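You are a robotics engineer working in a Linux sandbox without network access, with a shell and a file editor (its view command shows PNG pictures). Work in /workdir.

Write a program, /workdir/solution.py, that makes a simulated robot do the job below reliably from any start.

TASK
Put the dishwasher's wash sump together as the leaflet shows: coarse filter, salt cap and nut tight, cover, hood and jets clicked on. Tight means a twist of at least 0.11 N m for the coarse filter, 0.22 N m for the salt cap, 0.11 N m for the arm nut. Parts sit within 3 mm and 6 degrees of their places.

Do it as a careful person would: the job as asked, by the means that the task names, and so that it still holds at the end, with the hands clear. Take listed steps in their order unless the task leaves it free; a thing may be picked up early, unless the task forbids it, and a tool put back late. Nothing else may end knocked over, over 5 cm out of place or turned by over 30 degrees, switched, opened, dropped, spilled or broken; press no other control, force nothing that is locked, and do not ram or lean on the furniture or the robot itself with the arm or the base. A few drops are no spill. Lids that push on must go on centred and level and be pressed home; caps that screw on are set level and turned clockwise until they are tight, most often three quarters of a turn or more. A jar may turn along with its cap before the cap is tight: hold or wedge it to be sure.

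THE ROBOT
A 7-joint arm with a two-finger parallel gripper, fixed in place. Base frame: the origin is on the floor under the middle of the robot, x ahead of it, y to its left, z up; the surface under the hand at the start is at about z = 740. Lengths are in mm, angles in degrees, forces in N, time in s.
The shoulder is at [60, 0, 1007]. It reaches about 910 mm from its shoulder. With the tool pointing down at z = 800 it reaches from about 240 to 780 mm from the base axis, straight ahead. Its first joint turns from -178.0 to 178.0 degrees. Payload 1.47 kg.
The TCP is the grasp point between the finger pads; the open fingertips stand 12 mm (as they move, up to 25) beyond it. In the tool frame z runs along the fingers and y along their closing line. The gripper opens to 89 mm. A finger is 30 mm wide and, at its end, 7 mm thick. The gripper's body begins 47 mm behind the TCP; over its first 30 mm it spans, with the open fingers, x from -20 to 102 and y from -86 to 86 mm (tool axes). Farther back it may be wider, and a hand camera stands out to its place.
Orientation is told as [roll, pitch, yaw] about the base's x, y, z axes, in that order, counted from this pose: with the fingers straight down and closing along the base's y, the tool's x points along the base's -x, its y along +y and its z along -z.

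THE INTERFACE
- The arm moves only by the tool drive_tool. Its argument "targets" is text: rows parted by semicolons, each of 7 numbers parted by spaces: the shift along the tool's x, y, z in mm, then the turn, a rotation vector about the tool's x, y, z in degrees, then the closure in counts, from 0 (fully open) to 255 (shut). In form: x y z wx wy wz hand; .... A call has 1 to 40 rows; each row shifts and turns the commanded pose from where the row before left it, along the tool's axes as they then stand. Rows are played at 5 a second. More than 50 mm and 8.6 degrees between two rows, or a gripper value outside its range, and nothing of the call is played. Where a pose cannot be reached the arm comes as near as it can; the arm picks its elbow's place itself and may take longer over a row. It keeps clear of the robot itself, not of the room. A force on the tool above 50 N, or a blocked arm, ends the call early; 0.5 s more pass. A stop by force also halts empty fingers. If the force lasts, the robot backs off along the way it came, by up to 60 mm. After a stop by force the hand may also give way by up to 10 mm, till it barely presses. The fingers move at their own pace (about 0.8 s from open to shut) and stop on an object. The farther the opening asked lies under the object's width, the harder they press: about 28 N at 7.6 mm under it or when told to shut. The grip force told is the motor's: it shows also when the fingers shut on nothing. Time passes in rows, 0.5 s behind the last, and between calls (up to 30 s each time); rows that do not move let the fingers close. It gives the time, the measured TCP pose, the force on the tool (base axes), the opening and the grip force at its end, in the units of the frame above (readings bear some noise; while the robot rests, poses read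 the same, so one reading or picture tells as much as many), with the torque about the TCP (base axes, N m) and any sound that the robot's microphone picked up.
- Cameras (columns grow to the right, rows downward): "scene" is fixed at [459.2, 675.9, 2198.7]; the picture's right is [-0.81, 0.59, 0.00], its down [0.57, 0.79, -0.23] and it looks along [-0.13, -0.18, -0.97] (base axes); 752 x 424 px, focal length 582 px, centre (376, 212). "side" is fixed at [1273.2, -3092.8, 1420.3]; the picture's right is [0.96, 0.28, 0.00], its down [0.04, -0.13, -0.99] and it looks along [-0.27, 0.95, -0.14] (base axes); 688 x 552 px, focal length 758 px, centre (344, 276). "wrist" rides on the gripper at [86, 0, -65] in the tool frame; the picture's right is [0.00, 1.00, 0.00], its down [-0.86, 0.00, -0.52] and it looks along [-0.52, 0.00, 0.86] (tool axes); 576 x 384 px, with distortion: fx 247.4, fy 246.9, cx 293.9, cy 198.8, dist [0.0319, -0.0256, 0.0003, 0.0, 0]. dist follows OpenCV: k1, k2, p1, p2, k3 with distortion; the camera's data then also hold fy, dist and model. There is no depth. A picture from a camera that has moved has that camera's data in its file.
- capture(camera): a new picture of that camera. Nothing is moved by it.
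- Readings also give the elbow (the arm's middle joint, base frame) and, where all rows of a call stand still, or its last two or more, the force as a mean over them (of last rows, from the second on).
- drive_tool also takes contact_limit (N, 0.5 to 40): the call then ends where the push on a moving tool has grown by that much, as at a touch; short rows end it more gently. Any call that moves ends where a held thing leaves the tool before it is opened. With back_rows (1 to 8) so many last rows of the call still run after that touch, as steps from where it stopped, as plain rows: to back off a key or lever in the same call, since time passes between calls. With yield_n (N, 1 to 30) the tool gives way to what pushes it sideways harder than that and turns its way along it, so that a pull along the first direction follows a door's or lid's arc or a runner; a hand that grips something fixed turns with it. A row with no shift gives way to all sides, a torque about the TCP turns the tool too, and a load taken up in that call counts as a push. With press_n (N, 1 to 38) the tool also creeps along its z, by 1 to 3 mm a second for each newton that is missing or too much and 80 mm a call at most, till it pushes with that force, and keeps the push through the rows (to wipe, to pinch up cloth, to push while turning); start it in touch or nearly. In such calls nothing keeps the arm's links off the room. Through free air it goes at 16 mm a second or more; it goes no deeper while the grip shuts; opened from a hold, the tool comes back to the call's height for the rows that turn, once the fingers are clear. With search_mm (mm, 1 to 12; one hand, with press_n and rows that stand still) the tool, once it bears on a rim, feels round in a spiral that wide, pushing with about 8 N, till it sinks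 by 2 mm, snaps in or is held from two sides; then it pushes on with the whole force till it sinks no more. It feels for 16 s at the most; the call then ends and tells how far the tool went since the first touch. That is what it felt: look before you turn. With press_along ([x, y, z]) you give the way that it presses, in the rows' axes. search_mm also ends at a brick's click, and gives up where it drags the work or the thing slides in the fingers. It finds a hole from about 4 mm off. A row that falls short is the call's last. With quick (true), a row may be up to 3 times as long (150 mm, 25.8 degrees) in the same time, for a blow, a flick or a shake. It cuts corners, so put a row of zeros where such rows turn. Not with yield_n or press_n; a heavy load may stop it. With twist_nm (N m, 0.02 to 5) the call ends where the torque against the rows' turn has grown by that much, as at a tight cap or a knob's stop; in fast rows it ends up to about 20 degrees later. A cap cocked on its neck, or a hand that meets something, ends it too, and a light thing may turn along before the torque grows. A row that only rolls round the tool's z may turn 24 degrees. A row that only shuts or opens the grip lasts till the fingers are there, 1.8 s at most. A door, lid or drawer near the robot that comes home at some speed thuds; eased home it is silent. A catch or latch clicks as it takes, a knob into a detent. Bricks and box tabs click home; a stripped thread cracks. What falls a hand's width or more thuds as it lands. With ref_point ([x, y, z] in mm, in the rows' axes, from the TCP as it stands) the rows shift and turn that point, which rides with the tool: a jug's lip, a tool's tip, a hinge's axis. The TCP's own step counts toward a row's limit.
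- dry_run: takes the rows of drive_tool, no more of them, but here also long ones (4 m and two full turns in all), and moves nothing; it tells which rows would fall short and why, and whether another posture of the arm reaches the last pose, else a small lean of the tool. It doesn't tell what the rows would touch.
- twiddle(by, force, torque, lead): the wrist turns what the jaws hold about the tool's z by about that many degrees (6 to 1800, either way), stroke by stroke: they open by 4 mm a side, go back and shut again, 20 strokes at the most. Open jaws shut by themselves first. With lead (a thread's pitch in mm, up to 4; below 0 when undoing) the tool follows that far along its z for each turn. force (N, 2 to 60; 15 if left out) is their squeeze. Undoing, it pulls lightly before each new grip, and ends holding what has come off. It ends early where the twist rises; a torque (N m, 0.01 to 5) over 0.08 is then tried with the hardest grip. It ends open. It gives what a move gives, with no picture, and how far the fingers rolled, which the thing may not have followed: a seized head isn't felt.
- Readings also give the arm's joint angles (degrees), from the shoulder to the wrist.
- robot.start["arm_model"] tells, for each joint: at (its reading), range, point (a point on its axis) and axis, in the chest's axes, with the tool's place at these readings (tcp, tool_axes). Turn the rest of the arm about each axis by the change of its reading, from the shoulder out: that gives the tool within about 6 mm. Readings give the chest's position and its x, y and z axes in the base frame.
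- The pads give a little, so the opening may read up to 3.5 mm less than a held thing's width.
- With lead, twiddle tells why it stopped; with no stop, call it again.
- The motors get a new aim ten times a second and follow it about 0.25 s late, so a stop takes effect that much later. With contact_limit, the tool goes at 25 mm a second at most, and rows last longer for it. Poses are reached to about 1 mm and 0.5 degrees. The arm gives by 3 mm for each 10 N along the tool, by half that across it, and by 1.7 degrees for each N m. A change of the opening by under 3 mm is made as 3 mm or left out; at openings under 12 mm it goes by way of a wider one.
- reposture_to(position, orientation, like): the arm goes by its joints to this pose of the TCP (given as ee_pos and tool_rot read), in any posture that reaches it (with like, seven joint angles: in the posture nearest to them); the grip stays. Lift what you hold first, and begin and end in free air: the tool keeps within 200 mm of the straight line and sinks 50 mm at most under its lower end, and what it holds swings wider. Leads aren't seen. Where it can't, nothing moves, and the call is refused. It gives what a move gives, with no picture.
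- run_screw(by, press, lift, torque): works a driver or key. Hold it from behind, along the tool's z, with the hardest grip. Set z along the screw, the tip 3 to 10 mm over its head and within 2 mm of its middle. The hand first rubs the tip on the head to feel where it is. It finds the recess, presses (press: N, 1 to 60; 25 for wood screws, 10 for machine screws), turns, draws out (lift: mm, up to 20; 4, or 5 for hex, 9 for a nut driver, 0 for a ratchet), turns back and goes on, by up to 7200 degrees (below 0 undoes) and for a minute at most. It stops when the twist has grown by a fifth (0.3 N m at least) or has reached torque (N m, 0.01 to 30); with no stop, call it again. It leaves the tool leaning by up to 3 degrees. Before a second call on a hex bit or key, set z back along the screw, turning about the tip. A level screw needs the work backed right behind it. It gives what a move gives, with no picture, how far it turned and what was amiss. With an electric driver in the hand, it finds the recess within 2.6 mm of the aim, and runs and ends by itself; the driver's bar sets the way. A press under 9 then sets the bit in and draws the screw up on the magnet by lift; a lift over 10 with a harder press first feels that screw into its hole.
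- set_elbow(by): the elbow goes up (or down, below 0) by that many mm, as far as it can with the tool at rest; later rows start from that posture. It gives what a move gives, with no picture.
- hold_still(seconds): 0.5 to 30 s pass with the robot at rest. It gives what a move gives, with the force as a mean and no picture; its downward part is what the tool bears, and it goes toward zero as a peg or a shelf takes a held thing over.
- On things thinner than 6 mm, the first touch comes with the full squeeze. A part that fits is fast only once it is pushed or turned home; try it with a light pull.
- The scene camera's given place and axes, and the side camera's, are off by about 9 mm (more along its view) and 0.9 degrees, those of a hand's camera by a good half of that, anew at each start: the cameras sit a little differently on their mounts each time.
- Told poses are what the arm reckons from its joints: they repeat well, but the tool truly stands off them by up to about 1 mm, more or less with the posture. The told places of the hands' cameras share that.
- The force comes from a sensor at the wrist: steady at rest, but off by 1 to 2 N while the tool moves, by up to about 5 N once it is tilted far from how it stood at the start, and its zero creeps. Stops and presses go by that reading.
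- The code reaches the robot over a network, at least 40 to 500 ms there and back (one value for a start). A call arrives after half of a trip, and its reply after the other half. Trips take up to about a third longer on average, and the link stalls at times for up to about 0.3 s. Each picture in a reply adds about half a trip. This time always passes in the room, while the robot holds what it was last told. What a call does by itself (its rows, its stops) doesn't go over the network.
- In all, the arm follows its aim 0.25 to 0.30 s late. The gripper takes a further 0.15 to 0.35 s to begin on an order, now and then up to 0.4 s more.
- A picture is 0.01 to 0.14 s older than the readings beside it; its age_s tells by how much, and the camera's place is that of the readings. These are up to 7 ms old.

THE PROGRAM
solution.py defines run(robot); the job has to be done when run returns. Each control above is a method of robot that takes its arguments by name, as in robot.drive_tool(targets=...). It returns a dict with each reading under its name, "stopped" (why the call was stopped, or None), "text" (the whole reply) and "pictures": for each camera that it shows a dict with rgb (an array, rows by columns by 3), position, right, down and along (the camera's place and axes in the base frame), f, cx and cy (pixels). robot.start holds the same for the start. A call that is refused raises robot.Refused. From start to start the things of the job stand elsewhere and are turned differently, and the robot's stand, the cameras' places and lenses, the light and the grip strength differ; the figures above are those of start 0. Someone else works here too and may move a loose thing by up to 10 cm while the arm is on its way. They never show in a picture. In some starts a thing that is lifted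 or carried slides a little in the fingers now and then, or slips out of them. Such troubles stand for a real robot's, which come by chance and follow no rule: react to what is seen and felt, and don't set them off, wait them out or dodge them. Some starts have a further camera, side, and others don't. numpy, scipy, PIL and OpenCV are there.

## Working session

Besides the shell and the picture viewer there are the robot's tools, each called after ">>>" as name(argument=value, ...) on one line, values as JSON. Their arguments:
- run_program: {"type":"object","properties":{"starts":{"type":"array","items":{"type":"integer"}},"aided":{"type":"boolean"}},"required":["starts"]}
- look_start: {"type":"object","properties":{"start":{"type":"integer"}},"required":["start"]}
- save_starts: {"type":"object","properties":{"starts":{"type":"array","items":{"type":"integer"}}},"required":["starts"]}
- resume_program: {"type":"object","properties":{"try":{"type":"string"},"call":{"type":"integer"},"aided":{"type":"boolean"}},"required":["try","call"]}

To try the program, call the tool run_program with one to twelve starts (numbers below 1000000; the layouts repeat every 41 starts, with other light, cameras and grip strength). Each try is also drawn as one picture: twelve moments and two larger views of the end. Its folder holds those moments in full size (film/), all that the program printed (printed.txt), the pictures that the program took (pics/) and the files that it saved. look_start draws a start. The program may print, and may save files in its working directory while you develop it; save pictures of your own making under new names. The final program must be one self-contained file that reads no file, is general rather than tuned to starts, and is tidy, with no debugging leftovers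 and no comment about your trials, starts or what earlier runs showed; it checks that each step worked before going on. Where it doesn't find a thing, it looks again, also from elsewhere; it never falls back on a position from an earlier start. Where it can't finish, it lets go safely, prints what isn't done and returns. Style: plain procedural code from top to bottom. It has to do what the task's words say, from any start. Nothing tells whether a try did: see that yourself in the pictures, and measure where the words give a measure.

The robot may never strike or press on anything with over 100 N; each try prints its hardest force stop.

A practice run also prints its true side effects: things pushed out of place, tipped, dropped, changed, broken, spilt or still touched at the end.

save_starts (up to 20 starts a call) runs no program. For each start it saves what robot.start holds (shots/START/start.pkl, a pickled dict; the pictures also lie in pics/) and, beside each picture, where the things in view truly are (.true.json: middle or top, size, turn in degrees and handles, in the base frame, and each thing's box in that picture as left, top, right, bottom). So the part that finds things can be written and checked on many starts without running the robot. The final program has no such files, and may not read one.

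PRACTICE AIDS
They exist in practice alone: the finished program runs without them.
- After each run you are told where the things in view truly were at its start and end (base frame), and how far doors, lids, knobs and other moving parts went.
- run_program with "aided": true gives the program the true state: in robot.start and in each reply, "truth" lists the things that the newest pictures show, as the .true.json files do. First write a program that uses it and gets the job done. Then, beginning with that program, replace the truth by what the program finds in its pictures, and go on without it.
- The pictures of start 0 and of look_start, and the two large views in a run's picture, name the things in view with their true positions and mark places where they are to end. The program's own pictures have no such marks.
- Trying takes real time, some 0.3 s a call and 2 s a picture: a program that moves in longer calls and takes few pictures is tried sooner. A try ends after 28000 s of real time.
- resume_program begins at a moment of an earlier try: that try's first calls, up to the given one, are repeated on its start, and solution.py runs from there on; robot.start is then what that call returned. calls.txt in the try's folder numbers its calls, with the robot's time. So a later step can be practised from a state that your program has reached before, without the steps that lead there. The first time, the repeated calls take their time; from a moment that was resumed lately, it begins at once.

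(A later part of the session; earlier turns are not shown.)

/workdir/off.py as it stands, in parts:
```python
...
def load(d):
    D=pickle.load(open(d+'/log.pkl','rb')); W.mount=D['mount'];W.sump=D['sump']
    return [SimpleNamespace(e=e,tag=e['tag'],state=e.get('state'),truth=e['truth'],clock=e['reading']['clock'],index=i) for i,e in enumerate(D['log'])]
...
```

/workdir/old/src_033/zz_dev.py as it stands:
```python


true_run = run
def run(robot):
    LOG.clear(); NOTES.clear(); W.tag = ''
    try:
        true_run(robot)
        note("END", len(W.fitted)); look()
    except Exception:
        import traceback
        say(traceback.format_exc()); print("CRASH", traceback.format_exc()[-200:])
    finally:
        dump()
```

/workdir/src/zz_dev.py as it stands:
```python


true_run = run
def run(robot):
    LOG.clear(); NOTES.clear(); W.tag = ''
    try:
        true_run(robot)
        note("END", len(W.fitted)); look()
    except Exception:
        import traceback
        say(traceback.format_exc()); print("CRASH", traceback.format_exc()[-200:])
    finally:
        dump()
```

```bash
cd /workdir; sed -n 1420,1950p solution.py
```

```text
        W.position, W.axes = np.array([*position[:2], W.position[2]]), axes
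    return bool(stopped)


def pick_up(loose):
    """Grip a loose part where it lies, and lift it off; True if it can be fitted from that grip."""
    if abs(W.reading["joint angles"][2]) > 35:
        withdraw()
    grasp = plan_grasp(loose)
    if grasp is None:
        W.loose = [other for other in W.loose if other is not loose]
        raise Mishap("there is no room to grip the " + loose.kind)
    thing, heading, lean, position = grasp.thing, grasp.heading, grasp.lean, grasp.position
    kind, upright = thing.kind, is_upright(thing)
    depth = hand_depth(tool_axes(heading, lean), grasp.width)
    touch = points_of(thing)[:, 2].max() + depth
    hover = max(position[2] + 25, touch + 10, W.sump[2] + CARRY_HEIGHT + 3 + depth)
    W.blocked.append((position, heading))
    travel([*position[:2], hover], heading, lean, grasp.gap)
    if upright:
        offset = position - thing.foot
        if not locate(thing):
            W.loose = [other for other in W.loose if other is not loose]
            raise Mishap("the %s is not where it was" % kind)
        if kind == "spray arm":
            heading += wrap(2 * (azimuth(thing.axes[:, 0]) - heading)) / 2
        position = thing.foot + offset
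    move([*position[:2], hover], heading, lean)
    correct_pose(0.9)
    W.loose = [other for other in W.loose if other is not loose]
    if not lower(touch + 4, 4, 5):
        lower(position[2], 4, 2.5)
    if W.position[2] > position[2] + (4.2 if kind in RINGS or not upright else 3.2):
        raise Mishap("the fingers met something at the " + kind)
    W.grip_width = set_opening(0)
    least, most = (grasp.width, grasp.width) if grasp.ready else (4, grasp.gap - 5)
    if not least - 2.5 < W.grip_width < most + 2.5:
        set_opening(max(grasp.gap, W.grip_width + 6))
        raise Mishap("the fingers missed the " + kind)
    W.held, W.picked_tilt = squared_up(in_tool(thing, measured_pose()[0], W.axes)), tilt_of(thing)
    if lower(W.position[2] + 8, 12, 4):
        let_go(20)
        raise Mishap("the %s does not come free" % kind)
    W.blocked.pop()
    return grasp.ready


def squared_up(held):
    """A gripped part as the pads leave it: centred between them and square to them."""
    axis = held.axes[:, 2]
    endwise = abs(axis[1]) > 0.75
    if held.kind != "spray arm":
        held = pointed(held, axis * ([0, 1, 0] if endwise else [1, 0, 1]))
    if not endwise:
        held.foot[1] = 2 - size_of(held.kind)[0] if held.kind in SEALS else 0
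    return held


def check_grip():
    """Look at the held part, and note where it has slid to in the fingers; returns the view."""
    view = add_tints(look(), W.table)
    expected = carried(view.tcp, view.tool)
    x, y, z = view.tool.T
    if expected.kind in SEALS:
        pitches = [swung(expected, turned(pitch, y)) for pitch in (0, -8, 8)]
        seen = best_match(pitches, [view], grid_of((x, 10, 0.75), (z, 10, 0.75)))
        moved = refine(seen, [view], [x, z], np.eye(3)[:2]).score > 0.4
    else:
        shifts = grid_of((x, 7, 0.5), (z, 7, 0.5))
        scores = edge_score(expected, [view], shifts) - 0.035 * np.linalg.norm(shifts, axis=1)
        seen = make_thing(expected.kind, expected.foot + shifts[scores.argmax()], expected.axes)
        seen.score = edge_score(seen, [view])[0]
        moved = seen.score > edge_score(expected, [view])[0] + 0.15
    if moved:
        W.held = in_tool(seen, view.tcp, view.tool)
    return view


def let_go(rise, gap=None):
    """Open the fingers a little and draw them up off the part."""
    thing, W.held = carried(), None
    set_opening(gap or W.grip_width + 8)
    go(path_from(W.position, *heading_and_lean(W.axes), W.position + rise * UP, *heading_and_lean(W.axes), 12))
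    return thing


def tcp_for(foot, axes):
    """Where the TCP has to be for the held part's foot to be there."""
    return foot - axes @ W.held.foot


def free_spot(lean, extra):
    """A pose that puts the held part on the table where it is easy to take again, or None."""
    kind, heading, tilt = W.held.kind, heading_and_lean(W.axes)[0], tilt_at(W.held, lean)
    stands = tilt < righting_angle(kind)
    points = np.concatenate([obstacles(), *extra])
    tree = cKDTree(points[:, :2])
    spots = on_sump(*np.mgrid[-160:200:15, -330:300:15].reshape(2, -1))
    room = tree.query(spots[:, :2])[0] - size_of(kind)[0]
    value = np.minimum(room, 50) - np.linalg.norm(spots - W.position, axis=1) / 25
    if tilt > 5:
        u, v, _ = in_sump(spots).T
        value += np.minimum(np.minimum(u + 213, 346 - v), 130) / 2
    for place, _ in W.blocked:
        value -= 40 * (np.linalg.norm(spots[:, :2] - place[:2], axis=1) < 50)
    value[(reach(spots.T) < 280) | (reach(spots.T) > 660) | (room < 12)] = -np.inf
    trials = 0
    for spot in spots[np.argsort(-value)[:min(80, np.isfinite(value).sum())]]:
        for new_heading in sorted(bearing(spot) + np.arange(-150, 151, 15.0), key=lambda h: abs(wrap(h - heading))):
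            axes = tool_axes(new_heading, lean)
            position = spot - (axes @ middle(W.held)) * [1, 1, 0] + depth_under_tcp(axes) * UP
            lying = carried(position, axes)
            outside = points_of(lying)
            if (pose_margin(points, position, axes, [W.grip_width + 11]) > 8
                    and tree.query(outside[:, :2])[0].min() > 10 and in_sump(outside)[:, 0].min() > -205):
                trials += not stands
                left = make_thing(kind, spot, turned(new_heading)) if stands else lying
                if trials > 40 or plan_grasp(left, extra, easy=True):
                    return position, new_heading
                if stands:
                    break
    return None


def set_aside(extra=(), firm=True):
    """Put the held part on a free spot of the table, as nearly upright as the grip allows; returns it as it lies."""
    kind = W.held.kind
    for _, lean in standing_leans(W.held, W.picked_tilt)[:8]:
        spot = free_spot(lean, extra)
        if spot:
            break
    else:
        raise Mishap("there is no free spot for the " + kind)
    position, heading = spot
    sure = firm and W.picked_tilt < 7 and tilt_at(W.held, lean) < 5 and kind not in SEALS
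    W.blocked.append((position, heading))
    travel(position + CARRY_HEIGHT * UP, heading, lean)
    if not lower(position[2] + 12, 3, 5):
        lower(position[2] - 6)
    thing = let_go(size_of(kind)[1] + 10, W.grip_width + 11)
    if sure or kind == "spray arm":
        thing = make_thing(kind, [*thing.foot[:2], W.sump[2]], turned(azimuth(thing.axes[:, 0])))
    else:
        thing = inspect(kind, np.array([*middle(thing)[:2], W.sump[2] + size_of(kind)[1] / 2]))
    if thing is None:
        W.tumbled.add(kind)
        raise Mishap("the %s did not stay where it was put" % kind)
    W.blocked.pop()
    W.loose.append(thing)
    return thing


def take(thing):
    """Pick a part up, by way of the table till it is upright in a straight grip."""
    for _ in range(6):
        if pick_up(thing):
            return
        thing = set_aside()
    raise Mishap("the %s does not stand up" % thing.kind)


def fetch(kind):
    """Take a part of this kind into the hand; one that lies tipped over goes first, before it gets in the way."""
    if not any(thing.kind == kind for thing in W.loose):
        look_again(kind)
    take(max((thing for thing in W.loose if thing.kind == kind), key=tilt_of))


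# ---------------------------------------------------------------- fitting the parts

def hover_over(foot, heading, rim):
    """Carry the held part to just over its place, clear of a rim at that height; returns the view from there."""
    lean = np.clip(upright_lean(W.held), SEAL_LEAN - 12, SEAL_LEAN + 12) if W.held.kind in SEALS else 0.0
    travel(tcp_for(np.array([*foot[:2], W.sump[2] + rim + 14]), tool_axes(heading, lean)), heading, lean)
    return check_grip()


def foot_height():
    return in_sump(carried().foot)[2]


def line_up(foot, entry):
    """Bring the held part to just over the height where it enters its place, and centre it there."""
    goal = tcp_for(np.array([*foot[:2], W.sump[2] + entry + 3]), W.axes)
    move([*goal[:2], W.position[2]])
    lower(goal[2], 3, 3)
    correct_pose(0.35)


def insert(foot, entry, depth):
    """Lower the held part till its foot is at that depth, feeling for the way in if it lands on a rim."""
    line_up(foot, entry)
    lower(W.position[2] - foot_height() + depth - 2.5)
    if foot_height() > depth + 2:
        drive(3 * [(W.position, W.axes)], press_n=9, search_mm=3)
        W.position, W.axes = measured_pose()
        lower(W.position[2] - foot_height() + depth - 2.5)
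    if foot_height() > depth + 2:
        raise Mishap("the %s does not go in" % W.held.kind)


def push(lowest, limit):
    """Press down step by step till something snaps; the TCP stays over that height and under that force."""
    start, base = W.position, force()[2]
    inward = -direction(bearing(start))
    for depth in np.arange(1.5, 27, 1.5):
        drive([(start - depth * UP + 0.2 * depth * inward, W.axes)] * 2)
        if "snap" in W.heard or force()[2] - base > limit or W.reading["ee_pos"][2] < lowest or W.reading["stopped"]:
            break
    move([*start[:2], W.reading["ee_pos"][2]], step=3)
    return "snap" in W.heard


def press_home(thing):
    """Click a part on with the shut fingertips."""
    top = thing.foot[2] + size_of(thing.kind)[1] + tip_length(0)
    move([*thing.foot[:2], max(top + 14, W.position[2])])
    set_opening(0)
    lower(top - 2)
    snapped = push(top - 2, 33)
    move(W.position + 20 * UP)
    return snapped


def twist():
    return W.reading["torque"][2]


def screw(foot, first, last, pitch, torque):
    """Turn the held part clockwise in strokes between two headings till it takes that torque."""
    kind, total, snug = W.held.kind, 0.0, False
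    lowest = foot[2] + GRIPS[kind][1] + tip_length(GRIPS[kind][0])
    height, base = W.position[2], twist()
    for _ in range(30):
        position = W.position
        if snug:
            for turn in np.arange(1.5, min(first - last, 60), 1.5):
                drive([(position, tool_axes(first - turn))] * 2)
                if twist() - base > torque:
                    print("The %s is tight: %.2f N m after %d degrees." % (kind, twist() - base, total + turn))
                    return
            snug = False
        else:
            far = height - lowest > pitch * (first - last + 250) / 360
            turns = np.linspace(0, first - last, int((first - last) / (20 if far else 8)) + 2)
            snug = bool(drive([(position - (0.8 + pitch * (40 if far else turn) / 360) * UP, tool_axes(first - turn))
                               for turn in turns], twist_nm=0.6 * torque))
            turn = wrap(first - bearing(foot)) - wrap(heading_and_lean(W.axes)[0] - bearing(foot))
        total += turn
        height = max(lowest, height - pitch * turn / 360)
        held, W.held = W.held, None
        set_opening(GRIPS[kind][0] + 8)
        heading = first - turn
        move([*foot[:2], height], heading, 0)
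        back = np.linspace(heading, first, int(turn / 22) + 2)[1:]
        drive([(W.position, tool_axes(angle)) for angle in (*back, first)])
        base = twist()
        if abs(set_opening(0) - GRIPS[kind][0]) > 3:
            set_opening(GRIPS[kind][0] + 8)
            raise Mishap("the %s came off its thread" % kind)
        W.held = held
    raise Mishap("the %s does not get tight" % kind)


def shows_in_place(thing, views, shown_from):
    """Whether the part shows in its place, rather than higher or not at all."""
    seen = make_thing(thing.kind, thing.foot, thing.axes)
    seen.shown = lambda points: points[:, 2] > shown_from
    shifts = grid_of((np.eye(3)[0], 0.7, 0.7), (np.eye(3)[1], 0.7, 0.7), (UP, 12, 0.5)) + 9 * UP
    scores = edge_score(seen, views, shifts)
    low = shifts[:, 2] < 2.6
    return scores[low].max() > max(0.2, scores[~low].max())


def confirm(thing, shown_from=-1.0):
    """Make sure that a part sits in its place, if need be by looks from other sides."""
    views = [look()]
    if not (shows_in_place(thing, views, shown_from)
            or shows_in_place(thing, views + look_round(middle(thing)), shown_from)):
        W.tumbled.add(thing.kind)
        raise Mishap("the %s does not sit in its place" % thing.kind)


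def seat(kind, boss, height):
    return make_thing(kind, on_sump(*BOSSES[boss][:2], height), turned(W.sump[3] + 90))


def back_off(thing, gap=None):
    """Let go of the fitted part and rise till it is in full view."""
    let_go(size_of(thing.kind)[1] - GRIPS[thing.kind][1] + 22, gap)


def drop_in(kind, boss, height, heading, rim, entry, shown_from):
    """Fit a part that only has to be lowered into its place."""
    thing = seat(kind, boss, height)
    fetch(kind)
    if kind == "spray arm":
        heading = 90 if W.held.axes[0, 0] > 0 else -90
    hover_over(thing.foot, W.sump[3] + heading, rim)
    insert(thing.foot, entry, height)
    back_off(thing)
    if kind == "bearing ring":
        move(W.position + 15 * UP)
    confirm(thing, shown_from)
    return thing


def click_on(kind, boss, height, heading):
    """Fit a part that is pushed on till it snaps."""
    thing = seat(kind, boss, height)
    fetch(kind)
    hover_over(thing.foot, W.sump[3] + heading, 46)
    W.heard = ""
    insert(thing.foot, BOSSES[boss][2], height + 1.5)
    snapped = "snap" in W.heard or push(W.position[2] - 3.5, 27)
    back_off(thing)
    if not (snapped or press_home(thing)):
        raise Mishap("the %s does not click on" % kind)
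    confirm(thing)
    return thing


def screw_on(kind, boss, height, first, last, rim, start, pitch, torque):
    """Fit a part that is set on its thread and turned tight."""
    thing = seat(kind, boss, height)
    fetch(kind)
    hover_over(thing.foot, W.sump[3] + first, rim)
    insert(thing.foot, rim, start)
    screw(thing.foot, W.sump[3] + first, W.sump[3] + last, pitch, torque)
    back_off(thing)
    confirm(thing, 30 if kind == "coarse filter" else -1)
    return thing


def seal_lies(thing):
    """Look whether all of a seal that shows is down on its seat."""
    view = add_tints(look(), W.table)
    _, warmth, green = COLOURS[thing.kind]
    rubber = (view.tints[..., 2] / green > 0.45) & (view.tints[..., 1] * warmth > 0)
    radius = size_of(thing.kind)[0] - 2
    scale = view.focal[0] / np.linalg.norm(camera(view)[1] - thing.foot)
    around, seated = np.zeros((2, *rubber.shape), np.uint8)
    outside = np.concatenate([circle(radius + 14, z, 24)[0] for z in (-8, 28)])
    cv2.fillConvexPoly(around, cv2.convexHull(np.round(project(view, thing.foot + outside)).astype(np.int32)), 1)
    ring = np.round(project(view, thing.foot + circle(radius, 1.8, 48)[0])).astype(np.int32)
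    cv2.polylines(seated, [ring], True, 1, int(9 * scale))
    down, astray = (rubber & (seated > 0)).sum() / scale ** 2, (rubber & (around > seated)).sum() / scale ** 2
    return down > 250 and astray < 0.08 * down


def centre_seal(thing, boss):
    """Bring the held seal down over its boss, till the picture shows it centred with a finger on the rim."""
    rim = BOSSES[boss][2]
    line_up(thing.foot, rim + 6)
    lower(W.position[2] - 14, 3)
    low = W.position[2] + 0.7
    for _ in range(6):
        move([*W.position[:2], low + 5], step=5)
        move([*W.position[:2], low], step=2.5)
        error = (find_rim(boss, check_grip()) - carried().foot) * [1, 1, 0]
        if np.linalg.norm(error) < 0.35:
            return
        move([*W.position[:2], low + 3], step=3)
        move(W.position + 0.8 * error)


def comb(thing, boss):
    """Wipe a seal that hangs on the rim outward with a finger on either side, and push it down."""
    gap = 2 * PROFILES[thing.kind][0][0] + 2
    rim = W.sump[2] + BOSSES[boss][2] + tip_length(gap - 10)
    set_opening(gap - 10)
    correct_pose(0.4)
    lower(rim + 10, 3, 4)
    lower(rim - 2, 3)
    set_opening(gap)
    lower(thing.foot[2] + 3.6 + tip_length(gap), 6)
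    move([*thing.foot[:2], rim + 30], step=12)


def seal_is_on(thing, boss, helping):
    """Look from two sides whether a seal lies on its seat, helping it down if it does not."""
    for heading in (-65, -120, -45) if boss == "salt" else (-125, 140):
        travel([*thing.foot[:2], W.sump[2] + BOSSES[boss][2] + 54], W.sump[3] + heading, 0, 60)
        if seal_lies(thing):
            return True
        if helping:
            comb(thing, boss)
            if seal_lies(thing):
                return True
    return False


def lay_seal(kind, boss, height):
    """Let a soft seal fall round its boss."""
    thing = seat(kind, boss, height)
    fallen = [other for other in W.loose if other.kind == kind and np.linalg.norm(other.foot[:2] - thing.foot[:2]) < 4]
    if fallen and seal_is_on(thing, boss, True):
        W.loose = [other for other in W.loose if other.kind != kind]
        return thing
    fetch(kind)
    hover_over(thing.foot, W.sump[3] + SEALS[kind], 46)
    centre_seal(thing, boss)
    let_go(25, 11)
    if not seal_is_on(thing, boss, True):
        raise Mishap("the %s does not lie on its seat" % kind)
    return thing


def measure_arm(arm, view):
    """See how far the spray arm has turned on its tower."""
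    choices = [make_thing(arm.kind, arm.foot, turned(angle) @ arm.axes) for angle in np.arange(-30, 30.1, 0.5)]
    best = refine(max(choices, key=lambda choice: edge_score(choice, [view])[0]), [view], [], [UP])
    arm.axes = best.axes


def fit_arm(kind, *details):
    """Put the spray arm on, after moving the nut and the jets that it would keep the hand from."""
    blades = [points_of(seat(kind, "tower", 88))]
    for thing in [thing for thing in W.loose if thing.kind in ("arm nut", "spray jet")]:
        if not is_upright(thing) or plan_grasp(thing, blades, easy=True) is None:
            pick_up(thing)
            set_aside(blades)
    arm = drop_in(kind, *details)
    view = look()
    measure_arm(arm, view)
    if peg_evidence(arm, [view]) < 0:
        arm.axes = arm.axes @ turned(180)
    return arm


def click_jet(kind, peg):
    """Push a jet on to a peg of the spray arm; one that has not snapped is tried with a light pull."""
    arm = next(thing for thing in W.fitted if thing.kind == "spray arm")
    fetch(kind)
    for _ in range(3):
        measure_arm(arm, hover_over(arm.foot + peg * arm.axes[:, 0], azimuth(-peg * arm.axes[:, 0]), 125))
        thing = make_thing(kind, arm.foot + peg * arm.axes[:, 0] + 16 * UP)
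        W.heard = ""
        insert(thing.foot, 112, 105)
        if "snap" in W.heard or push(W.position[2] - 12, 20) or lower(W.position[2] + 20, 5):
            back_off(thing)
            return thing
    raise Mishap("a jet does not click on")


STEPS = [
    (drop_in, "fine filter", "bowl", 12, 115, 46, 24, 28),
    (drop_in, "filter plate", "bowl", 39, 115, 58, 44, 4),
    (screw_on, "coarse filter", "bowl", 22, 120, -120, 58, 26.7, 4.8, 0.18),
    (drop_in, "check valve", "valve", 12, -110, 44, 32, 19),
    (drop_in, "impeller", "pump", 12, -120, 44, 34, 21),
    (lay_seal, "pump seal", "pump", 22),
    (click_on, "valve hood", "valve", 21, -110),
    (click_on, "pump cover", "pump", 26, -125),
    (lay_seal, "salt seal", "salt", 26),
    (screw_on, "salt cap", "salt", 30, -45, -128, 46, 36.8, 3.2, 0.33),
    (drop_in, "bearing ring", "tower", 84, 0, 118, 106, -1),
    (fit_arm, "spray arm", "tower", 88, 90, 118, 106, -1),
    (screw_on, "arm nut", "tower", 107, 130, -130, 118, 113.9, 1.2, 0.18),
    (click_jet, "spray jet", PEGS[0]),
    (click_jet, "spray jet", PEGS[1]),
    (click_jet, "spray jet", PEGS[2]),
]


# ---------------------------------------------------------------- the job

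def get_clear():
    """After a mishap: take up the pose that the arm truly has, and rise off the work."""
    W.position, W.axes = measured_pose()
    drive(6 * [(W.position, W.axes)])
    if W.position[2] < W.sump[2] + 170:
        lower(W.position[2] + 30, 15, 5)


def recover(kind):
    """Get the hand free and learn where the parts are."""
    get_clear()
    if W.held:
        set_aside(firm=False)
    else:
        withdraw()
        look_again(kind)


def carry_out(fit, kind, *details):
    """Do one step of the leaflet, with further tries after mishaps."""
    for attempt in range(TRIES):
        try:
            if attempt:
                recover(kind)
            W.fitted.append(fit(kind, *details))
            return
        except (Mishap, W.robot.Refused) as mishap:
            if isinstance(mishap, NotFound) or attempt == TRIES - 1:
                raise
            print("Trying again: %s." % mishap)


def finish():
    """Put down what is still in the hand, and leave the hand clear of the work."""
    for attempt in range(3):
        try:
            if attempt:
                get_clear()
            if W.held and attempt == 2:
                lower(W.sump[2] + depth_under_tcp(W.axes), 3, 4)
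                let_go(40)
            elif W.held:
                set_aside(firm=False)
            withdraw()
            return
        except (Mishap, W.robot.Refused):
            continue


def run(robot):
    vars(W).update(robot=robot, reading=robot.start, closure=0, mount=np.zeros(6), sump=None, held=None, heard="",
                   loose=[], fitted=[], tumbled=set(), blocked=[], rest=np.zeros((0, 3)), leaflet=(140, 20, 0))
    W.position, W.axes = measured_pose()
    try:
        measure_sump(find_sump())
        take_stock()
        for step in STEPS:
            carry_out(*step)
        print("The sump is put together.")
    except (Mishap, robot.Refused) as failure:
        print("Stopped: %s. Not fitted: %s." % (failure, ", ".join(step[1] for step in STEPS[len(W.fitted):])))
    if W.sump is not None:
        finish()
```

```bash
cd /workdir/runs/037_start53; ls; ls pics | wc -l; head -5 calls.txt; awk 'NR>=430 && NR<=560' calls.txt | cut -c1-200
```

```text
calls.txt
film
film.png
pics
printed.txt
solution.py
446
1 3.5 s reposture_to
2 5.7 s drive_tool
3 6.0 s capture
4 11.6 s drive_tool
5 11.9 s capture
430 860.1 s drive_tool
431 860.5 s capture
432 864.3 s drive_tool
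433 865.7 s reposture_to
434 866.1 s capture
435 870.5 s drive_tool
436 870.9 s capture
437 872.5 s drive_tool
438 876.0 s drive_tool
439 878.1 s drive_tool
440 880.6 s drive_tool
441 881.8 s drive_tool
442 885.1 s drive_tool
443 886.2 s reposture_to
444 888.7 s drive_tool
445 890.2 s reposture_to
446 890.6 s capture
447 893.8 s drive_tool
448 894.2 s capture
449 896.9 s drive_tool
450 897.2 s capture
451 899.8 s drive_tool
452 900.2 s capture
453 902.6 s drive_tool
454 902.9 s capture
455 905.5 s drive_tool
456 907.0 s reposture_to
457 907.4 s capture
458 909.3 s drive_tool
459 910.7 s reposture_to
460 911.1 s capture
461 917.8 s drive_tool
462 918.2 s capture
463 922.0 s drive_tool
464 922.4 s capture
465 926.3 s drive_tool
466 927.7 s reposture_to
467 928.0 s capture
468 935.7 s drive_tool
469 937.3 s reposture_to
470 937.7 s capture
471 939.3 s drive_tool
472 942.6 s drive_tool
473 944.3 s drive_tool
474 946.0 s drive_tool
475 947.4 s drive_tool
476 949.5 s drive_tool
477 952.1 s drive_tool
478 953.4 s drive_tool
479 958.0 s drive_tool
480 959.5 s reposture_to
481 960.9 s reposture_to
482 964.0 s drive_tool
483 965.6 s reposture_to
484 966.0 s capture
485 969.1 s drive_tool
486 969.5 s capture
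487 972.9 s drive_tool
488 973.2 s capture
489 975.9 s drive_tool
490 976.3 s capture
491 979.5 s drive_tool
492 979.9 s capture
493 982.4 s drive_tool
494 984.0 s reposture_to
495 984.3 s capture
496 987.1 s drive_tool
497 988.5 s reposture_to
498 988.9 s capture
499 995.9 s drive_tool
500 996.2 s capture
501 1000.0 s drive_tool
502 1000.4 s capture
503 1004.2 s drive_tool
504 1005.5 s reposture_to
505 1005.9 s capture
506 1014.1 s drive_tool
507 1015.6 s reposture_to
508 1016.0 s capture
509 1019.8 s drive_tool
510 1020.1 s capture
511 1023.9 s drive_tool
512 1025.4 s reposture_to
513 1025.8 s capture
514 1033.1 s drive_tool
515 1034.6 s reposture_to
516 1035.0 s capture
517 1039.6 s drive_tool
518 1039.9 s capture
519 1044.5 s drive_tool
520 1046.1 s reposture_to
521 1046.4 s capture
522 1051.5 s drive_tool
523 1053.0 s reposture_to
524 1054.5 s reposture_to
525 1054.8 s capture
526 1056.4 s drive_tool
527 1057.7 s drive_tool
528 1061.0 s drive_tool
529 1062.4 s drive_tool
530 1064.6 s drive_tool
531 1067.1 s drive_tool
532 1068.2 s drive_tool
533 1071.8 s drive_tool
534 1073.2 s reposture_to
535 1074.7 s reposture_to
536 1075.9 s reposture_to
537 1078.3 s drive_tool
538 1079.9 s reposture_to
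539 1080.2 s capture
540 1082.6 s drive_tool
541 1083.0 s capture
542 1085.5 s drive_tool
543 1085.9 s capture
544 1089.3 s drive_tool
545 1089.7 s capture
546 1092.8 s drive_tool
547 1093.2 s capture
548 1095.7 s drive_tool
549 1097.3 s reposture_to
550 1097.6 s capture
551 1099.6 s drive_tool
552 1101.1 s reposture_to
553 1101.4 s capture
554 1108.0 s drive_tool
555 1108.4 s capture
556 1112.2 s drive_tool
557 1112.6 s capture
558 1116.3 s drive_tool
559 1117.7 s reposture_to
560 1118.1 s capture
```

```bash
cd /workdir; cat f.sh; cat mk.sh; ls runs/037_start53/pics | head -20
```

```text
awk -v a=$2 -v b=$3 '{t=$1; gsub(/[][]/,"",t); if (t+0>=a && t+0<=b) print}' runs/$1/notes.txt | grep -v "${4:-likely\|flip\|missing}" | cut -c1-140; echo
cd /workdir && cat src/[a-y]_*.py src/dev.py src/z_run.py src/zz_dev.py $1 > solution.py && python -m pyflakes solution.py 2>/dev/null | grep -v "redefinition\|unused"; python -c "import solution"
000_scene.json
000_scene.png
000_side.json
000_side.png
000_wrist.json
000_wrist.png
004_wrist.json
004_wrist.png
007_wrist.json
007_wrist.png
009_wrist.json
009_wrist.png
012_wrist.json
012_wrist.png
014_wrist.json
014_wrist.png
018_wrist.json
018_wrist.png
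022_wrist.json
022_wrist.png
```

```bash
cd /workdir/runs/037_start53; ls pics | grep png | tr '\n' ' '; awk 'NR>=330 && NR<=430' calls.txt | awk '{printf "%s:%s:%s ", $1,$2,substr($4,1,3)}'
```

```text
000_scene.png 000_side.png 000_wrist.png 004_wrist.png 007_wrist.png 009_wrist.png 012_wrist.png 014_wrist.png 018_wrist.png 022_wrist.png 025_wrist.png 027_wrist.png 032_wrist.png 035_wrist.png 040_wrist.png 043_wrist.png 049_wrist.png 052_wrist.png 054_wrist.png 057_wrist.png 059_wrist.png 063_wrist.png 065_wrist.png 068_wrist.png 079_wrist.png 090_wrist.png 093_wrist.png 103_wrist.png 1054_wrist.png 1057_wrist.png 1065_wrist.png 1091_wrist.png 1103_wrist.png 1122_wrist.png 1131_wrist.png 115_wrist.png 117_wrist.png 126_wrist.png 151_wrist.png 157_wrist.png 167_wrist.png 173_wrist.png 179_wrist.png 189_wrist.png 197_wrist.png 200_wrist.png 209_wrist.png 218_wrist.png 223_wrist.png 229_wrist.png 233_wrist.png 236_wrist.png 245_wrist.png 263_wrist.png 268_wrist.png 284_wrist.png 286_wrist.png 288_wrist.png 290_wrist.png 292_wrist.png 295_wrist.png 298_wrist.png 301_wrist.png 310_wrist.png 329_wrist.png 334_wrist.png 342_wrist.png 349_wrist.png 355_wrist.png 360_wrist.png 367_wrist.png 369_wrist.png 378_wrist.png 438_wrist.png 444_wrist.png 459_wrist.png 461_wrist.png 463_wrist.png 465_wrist.png 468_wrist.png 471_wrist.png 474_wrist.png 476_wrist.png 478_wrist.png 481_wrist.png 483_wrist.png 494_wrist.png 496_wrist.png 498_wrist.png 500_wrist.png 502_wrist.png 505_wrist.png 508_wrist.png 510_wrist.png 512_wrist.png 515_wrist.png 519_wrist.png 533_wrist.png 535_wrist.png 537_wrist.png 539_wrist.png 541_wrist.png 544_wrist.png 548_wrist.png 550_wrist.png 552_wrist.png 555_wrist.png 558_wrist.png 560_wrist.png 563_wrist.png 566_wrist.png 569_wrist.png 572_wrist.png 576_wrist.png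 590_wrist.png 592_wrist.png 594_wrist.png 596_wrist.png 598_wrist.png 602_wrist.png 605_wrist.png 607_wrist.png 609_wrist.png 612_wrist.png 615_wrist.png 617_wrist.png 620_wrist.png 623_wrist.png 625_wrist.png 629_wrist.png 636_wrist.png 650_wrist.png 652_wrist.png 654_wrist.png 656_wrist.png 658_wrist.png 662_wrist.png 665_wrist.png 667_wrist.png 669_wrist.png 672_wrist.png 675_wrist.png 677_wrist.png 680_wrist.png 685_wrist.png 688_wrist.png 693_wrist.png 697_wrist.png 713_wrist.png 715_wrist.png 717_wrist.png 719_wrist.png 721_wrist.png 724_wrist.png 727_wrist.png 730_wrist.png 732_wrist.png 735_wrist.png 738_wrist.png 740_wrist.png 745_wrist.png 748_wrist.png 750_wrist.png 752_wrist.png 754_wrist.png 769_wrist.png 771_wrist.png 773_wrist.png 775_wrist.png 777_wrist.png 780_wrist.png 783_wrist.png 785_wrist.png 787_wrist.png 790_wrist.png 793_wrist.png 795_wrist.png 798_wrist.png 804_wrist.png 806_wrist.png 809_wrist.png 827_wrist.png 829_wrist.png 831_wrist.png 833_wrist.png 835_wrist.png 838_wrist.png 842_wrist.png 844_wrist.png 846_wrist.png 849_wrist.png 852_wrist.png 854_wrist.png 857_wrist.png 862_wrist.png 864_wrist.png 867_wrist.png 883_wrist.png 885_wrist.png 887_wrist.png 889_wrist.png 891_wrist.png 894_wrist.png 897_wrist.png 899_wrist.png 901_wrist.png 904_wrist.png 907_wrist.png 909_wrist.png 912_wrist.png 917_wrist.png 920_wrist.png 923_wrist.png 926_wrist.png 934_wrist.png 943_wrist.png 947_wrist.png 963_wrist.png 972_wrist.png 978_wrist.png 979_wrist.png 984_wrist.png 993_wrist.png 330:673.5:dri 331:675.5:dri 332:677.3:dri 333:678.9:dri 334:680.6:dri 335:680.9:cap 336:682.5:dri 337:684.4:dri 338:685.8:dri 339:687.1:dri 340:690.0:dri 341:692.1:dri 342:693.6:dri 343:694.9:dri 344:696.9:dri 345:699.1:dri 346:701.2:dri 347:703.2:dri 348:704.5:dri 349:706.4:dri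 350:708.7:dri 351:710.8:dri 352:712.8:dri 353:714.1:dri 354:716.0:dri 355:718.3:dri 356:720.4:dri 357:722.5:dri 358:723.8:dri 359:725.8:dri 360:728.0:dri 361:730.1:dri 362:732.1:dri 363:733.4:dri 364:735.4:dri 365:737.6:dri 366:739.7:dri 367:741.7:dri 368:743.0:dri 369:744.9:dri 370:747.2:dri 371:750.6:dri 372:752.5:dri 373:753.8:dri 374:755.8:dri 375:758.4:dri 376:761.7:dri 377:763.7:dri 378:765.0:dri 379:766.9:dri 380:769.0:dri 381:772.1:dri 382:773.6:dri 383:775.0:dri 384:776.7:dri 385:779.0:dri 386:780.3:dri 387:781.6:dri 388:782.9:dri 389:784.3:dri 390:785.6:dri 391:787.1:dri 392:788.8:dri 393:789.2:cap 394:794.8:dri 395:796.2:rep 396:797.7:rep 397:799.1:rep 398:799.5:cap 399:801.0:dri 400:804.0:dri 401:806.1:dri 402:807.8:dri 403:809.5:dri 404:811.7:dri 405:814.2:dri 406:815.4:dri 407:818.1:dri 408:819.6:rep 409:821.1:rep 410:822.3:rep 411:824.8:dri 412:826.4:rep 413:826.7:cap 414:829.1:dri 415:829.5:cap 416:832.9:dri 417:833.2:cap 418:836.0:dri 419:836.4:cap 420:839.5:dri 421:839.9:cap 422:842.5:dri 423:844.0:rep 424:844.5:cap 425:847.2:dri 426:848.7:rep 427:849.0:cap 428:855.9:dri 429:856.3:cap 430:860.1:dri 
```

```bash
cd /workdir; cat > sheet37.py <<'E'
import sys, cv2, numpy as np
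run=sys.argv[1]; out=sys.argv[2]; cols=int(sys.argv[3]); scale=float(sys.argv[4]); ids=sys.argv[5:]
ims=[]
for i in ids:
    im=cv2.imread('runs/%s/pics/%s_wrist.png'%(run,i))
    im=cv2.resize(im,None,fx=scale,fy=scale,interpolation=cv2.INTER_AREA if scale<1 else cv2.INTER_CUBIC)
    cv2.putText(im,i,(4,16),0,0.55,(0,255,255),2)
    ims.append(im)
while len(ims)%cols: ims.append(ims[0]*0)
cv2.imwrite(out,np.vstack([np.hstack(ims[k:k+cols]) for k in range(0,len(ims),cols)]))
E
python sheet37.py 037_start53 /tmp/s1.png 3 1.0 438 444 474 478 481 483 510 515 519
```

```text
(no output)
```

View /tmp/s1.png

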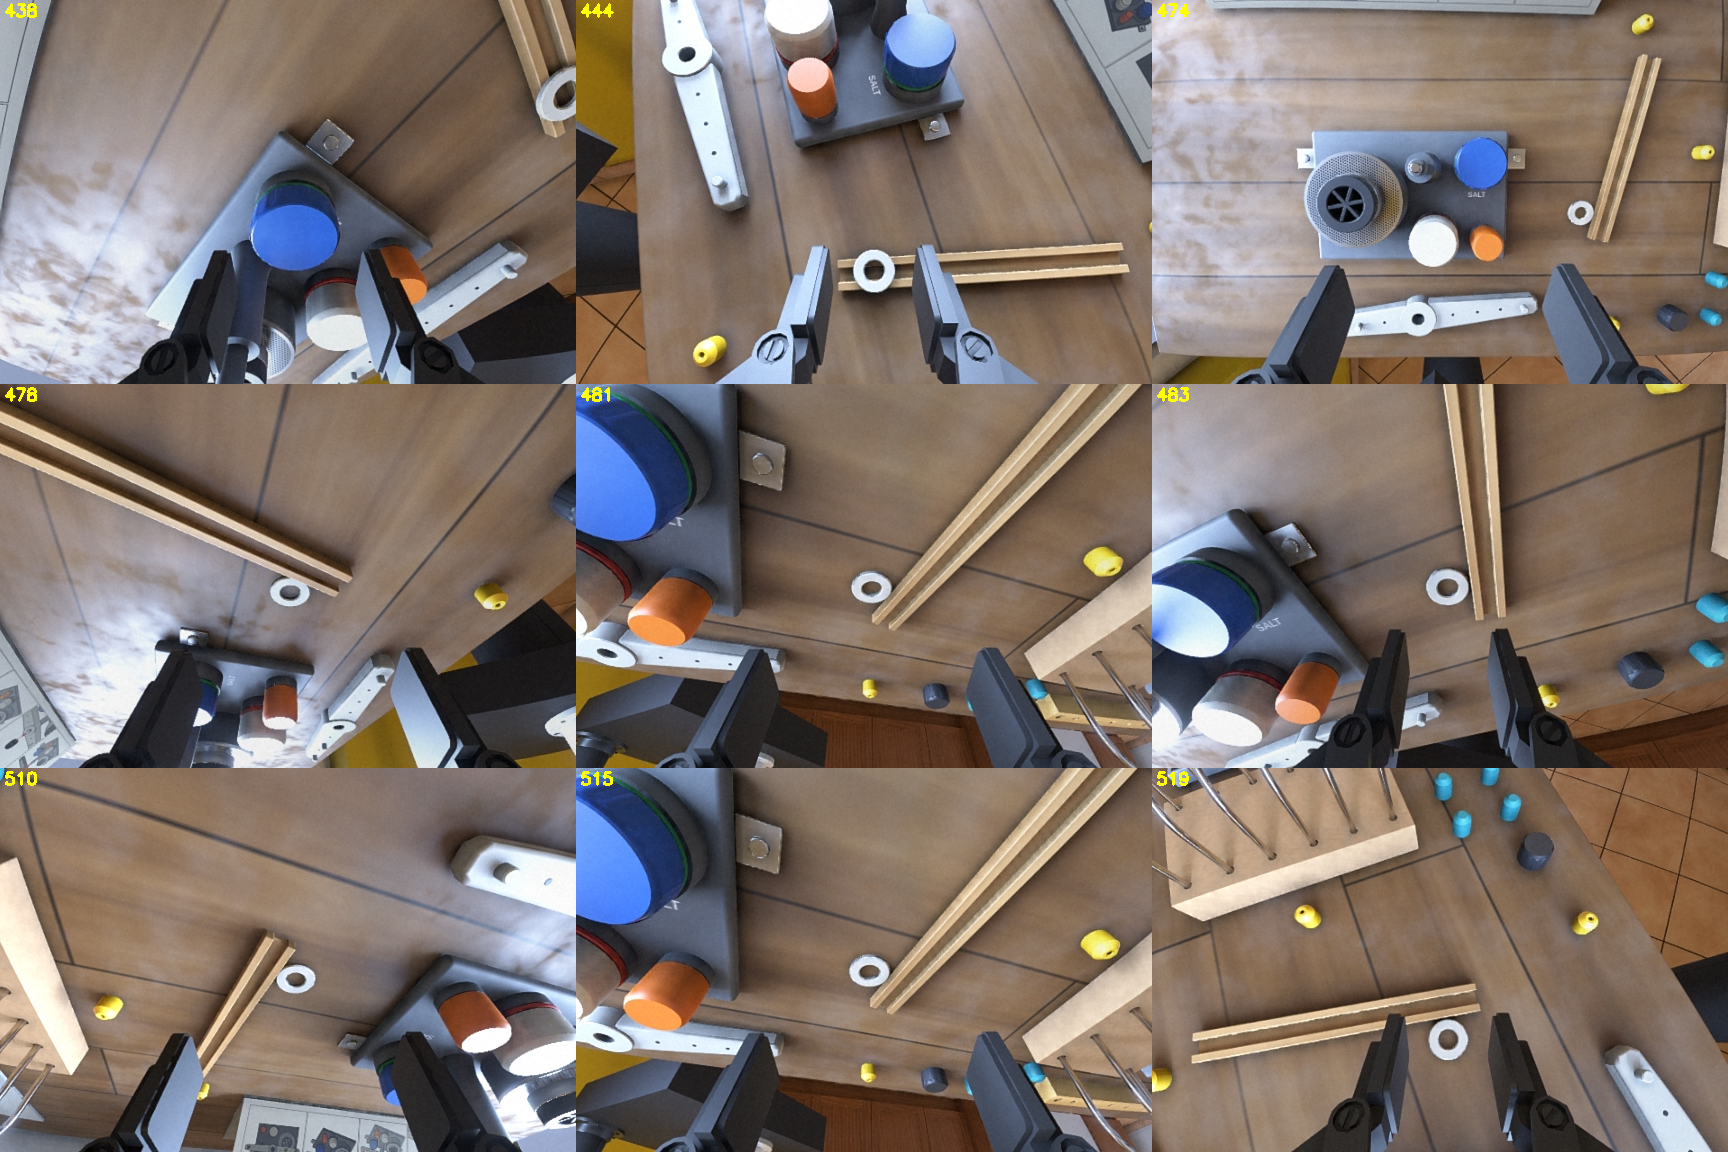

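```bash
cd /workdir; python sheet37.py 037_start53 /tmp/s1.png 3 1.0 065 474 548 576 605 636 697 754 809 ; python sheet37.py 037_start53 /tmp/s2.png 3 1.0 842 862 864 867 897 917 923 926 934; python - <<'E'
import json
for i in '444 483 519 576 636 697 754 809 867 926'.split():
    d=json.load(open('runs/037_start53/pics/%s_wrist.json'%i)); print(i,{k:d[k] for k in ('position','right','along')})
E
```

```text
444 {'position': [479.2, 249.0, 936.2], 'right': [0.8635, 0.5044, -0.0037], 'along': [-0.1237, 0.2047, -0.971]}
483 {'position': [557.1, 310.4, 890.8], 'right': [0.3993, -0.9168, -0.0024], 'along': [-0.4732, -0.2039, -0.857]}
519 {'position': [479.2, 272.9, 936.5], 'right': [-0.9173, -0.3984, -0.0002], 'along': [0.0965, -0.2217, -0.9703]}
576 {'position': [455.7, 279.0, 934.3], 'right': [0.4496, 0.8933, 0.0006], 'along': [-0.1084, 0.0552, -0.9926]}
636 {'position': [476.4, 270.2, 936.4], 'right': [-0.4518, -0.8921, 0.0013], 'along': [0.2131, -0.1094, -0.9709]}
697 {'position': [467.1, 263.6, 936.4], 'right': [0.7337, 0.6795, -0.0028], 'along': [-0.1656, 0.1746, -0.9706]}
754 {'position': [539.1, 287.9, 890.9], 'right': [0.3839, -0.9234, -0.0028], 'along': [-0.4765, -0.1956, -0.8572]}
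809 {'position': [584.8, 423.5, 880.7], 'right': [0.8805, 0.474, -0.0002], 'along': [0.3112, -0.5784, -0.754]}
867 {'position': [584.9, 423.1, 880.7], 'right': [0.8803, 0.4743, -0.0039], 'along': [0.3093, -0.5803, -0.7533]}
926 {'position': [384.2, 333.2, 890.4], 'right': [0.7051, 0.7091, 0.0018], 'along': [0.3671, -0.3628, -0.8565]}
```

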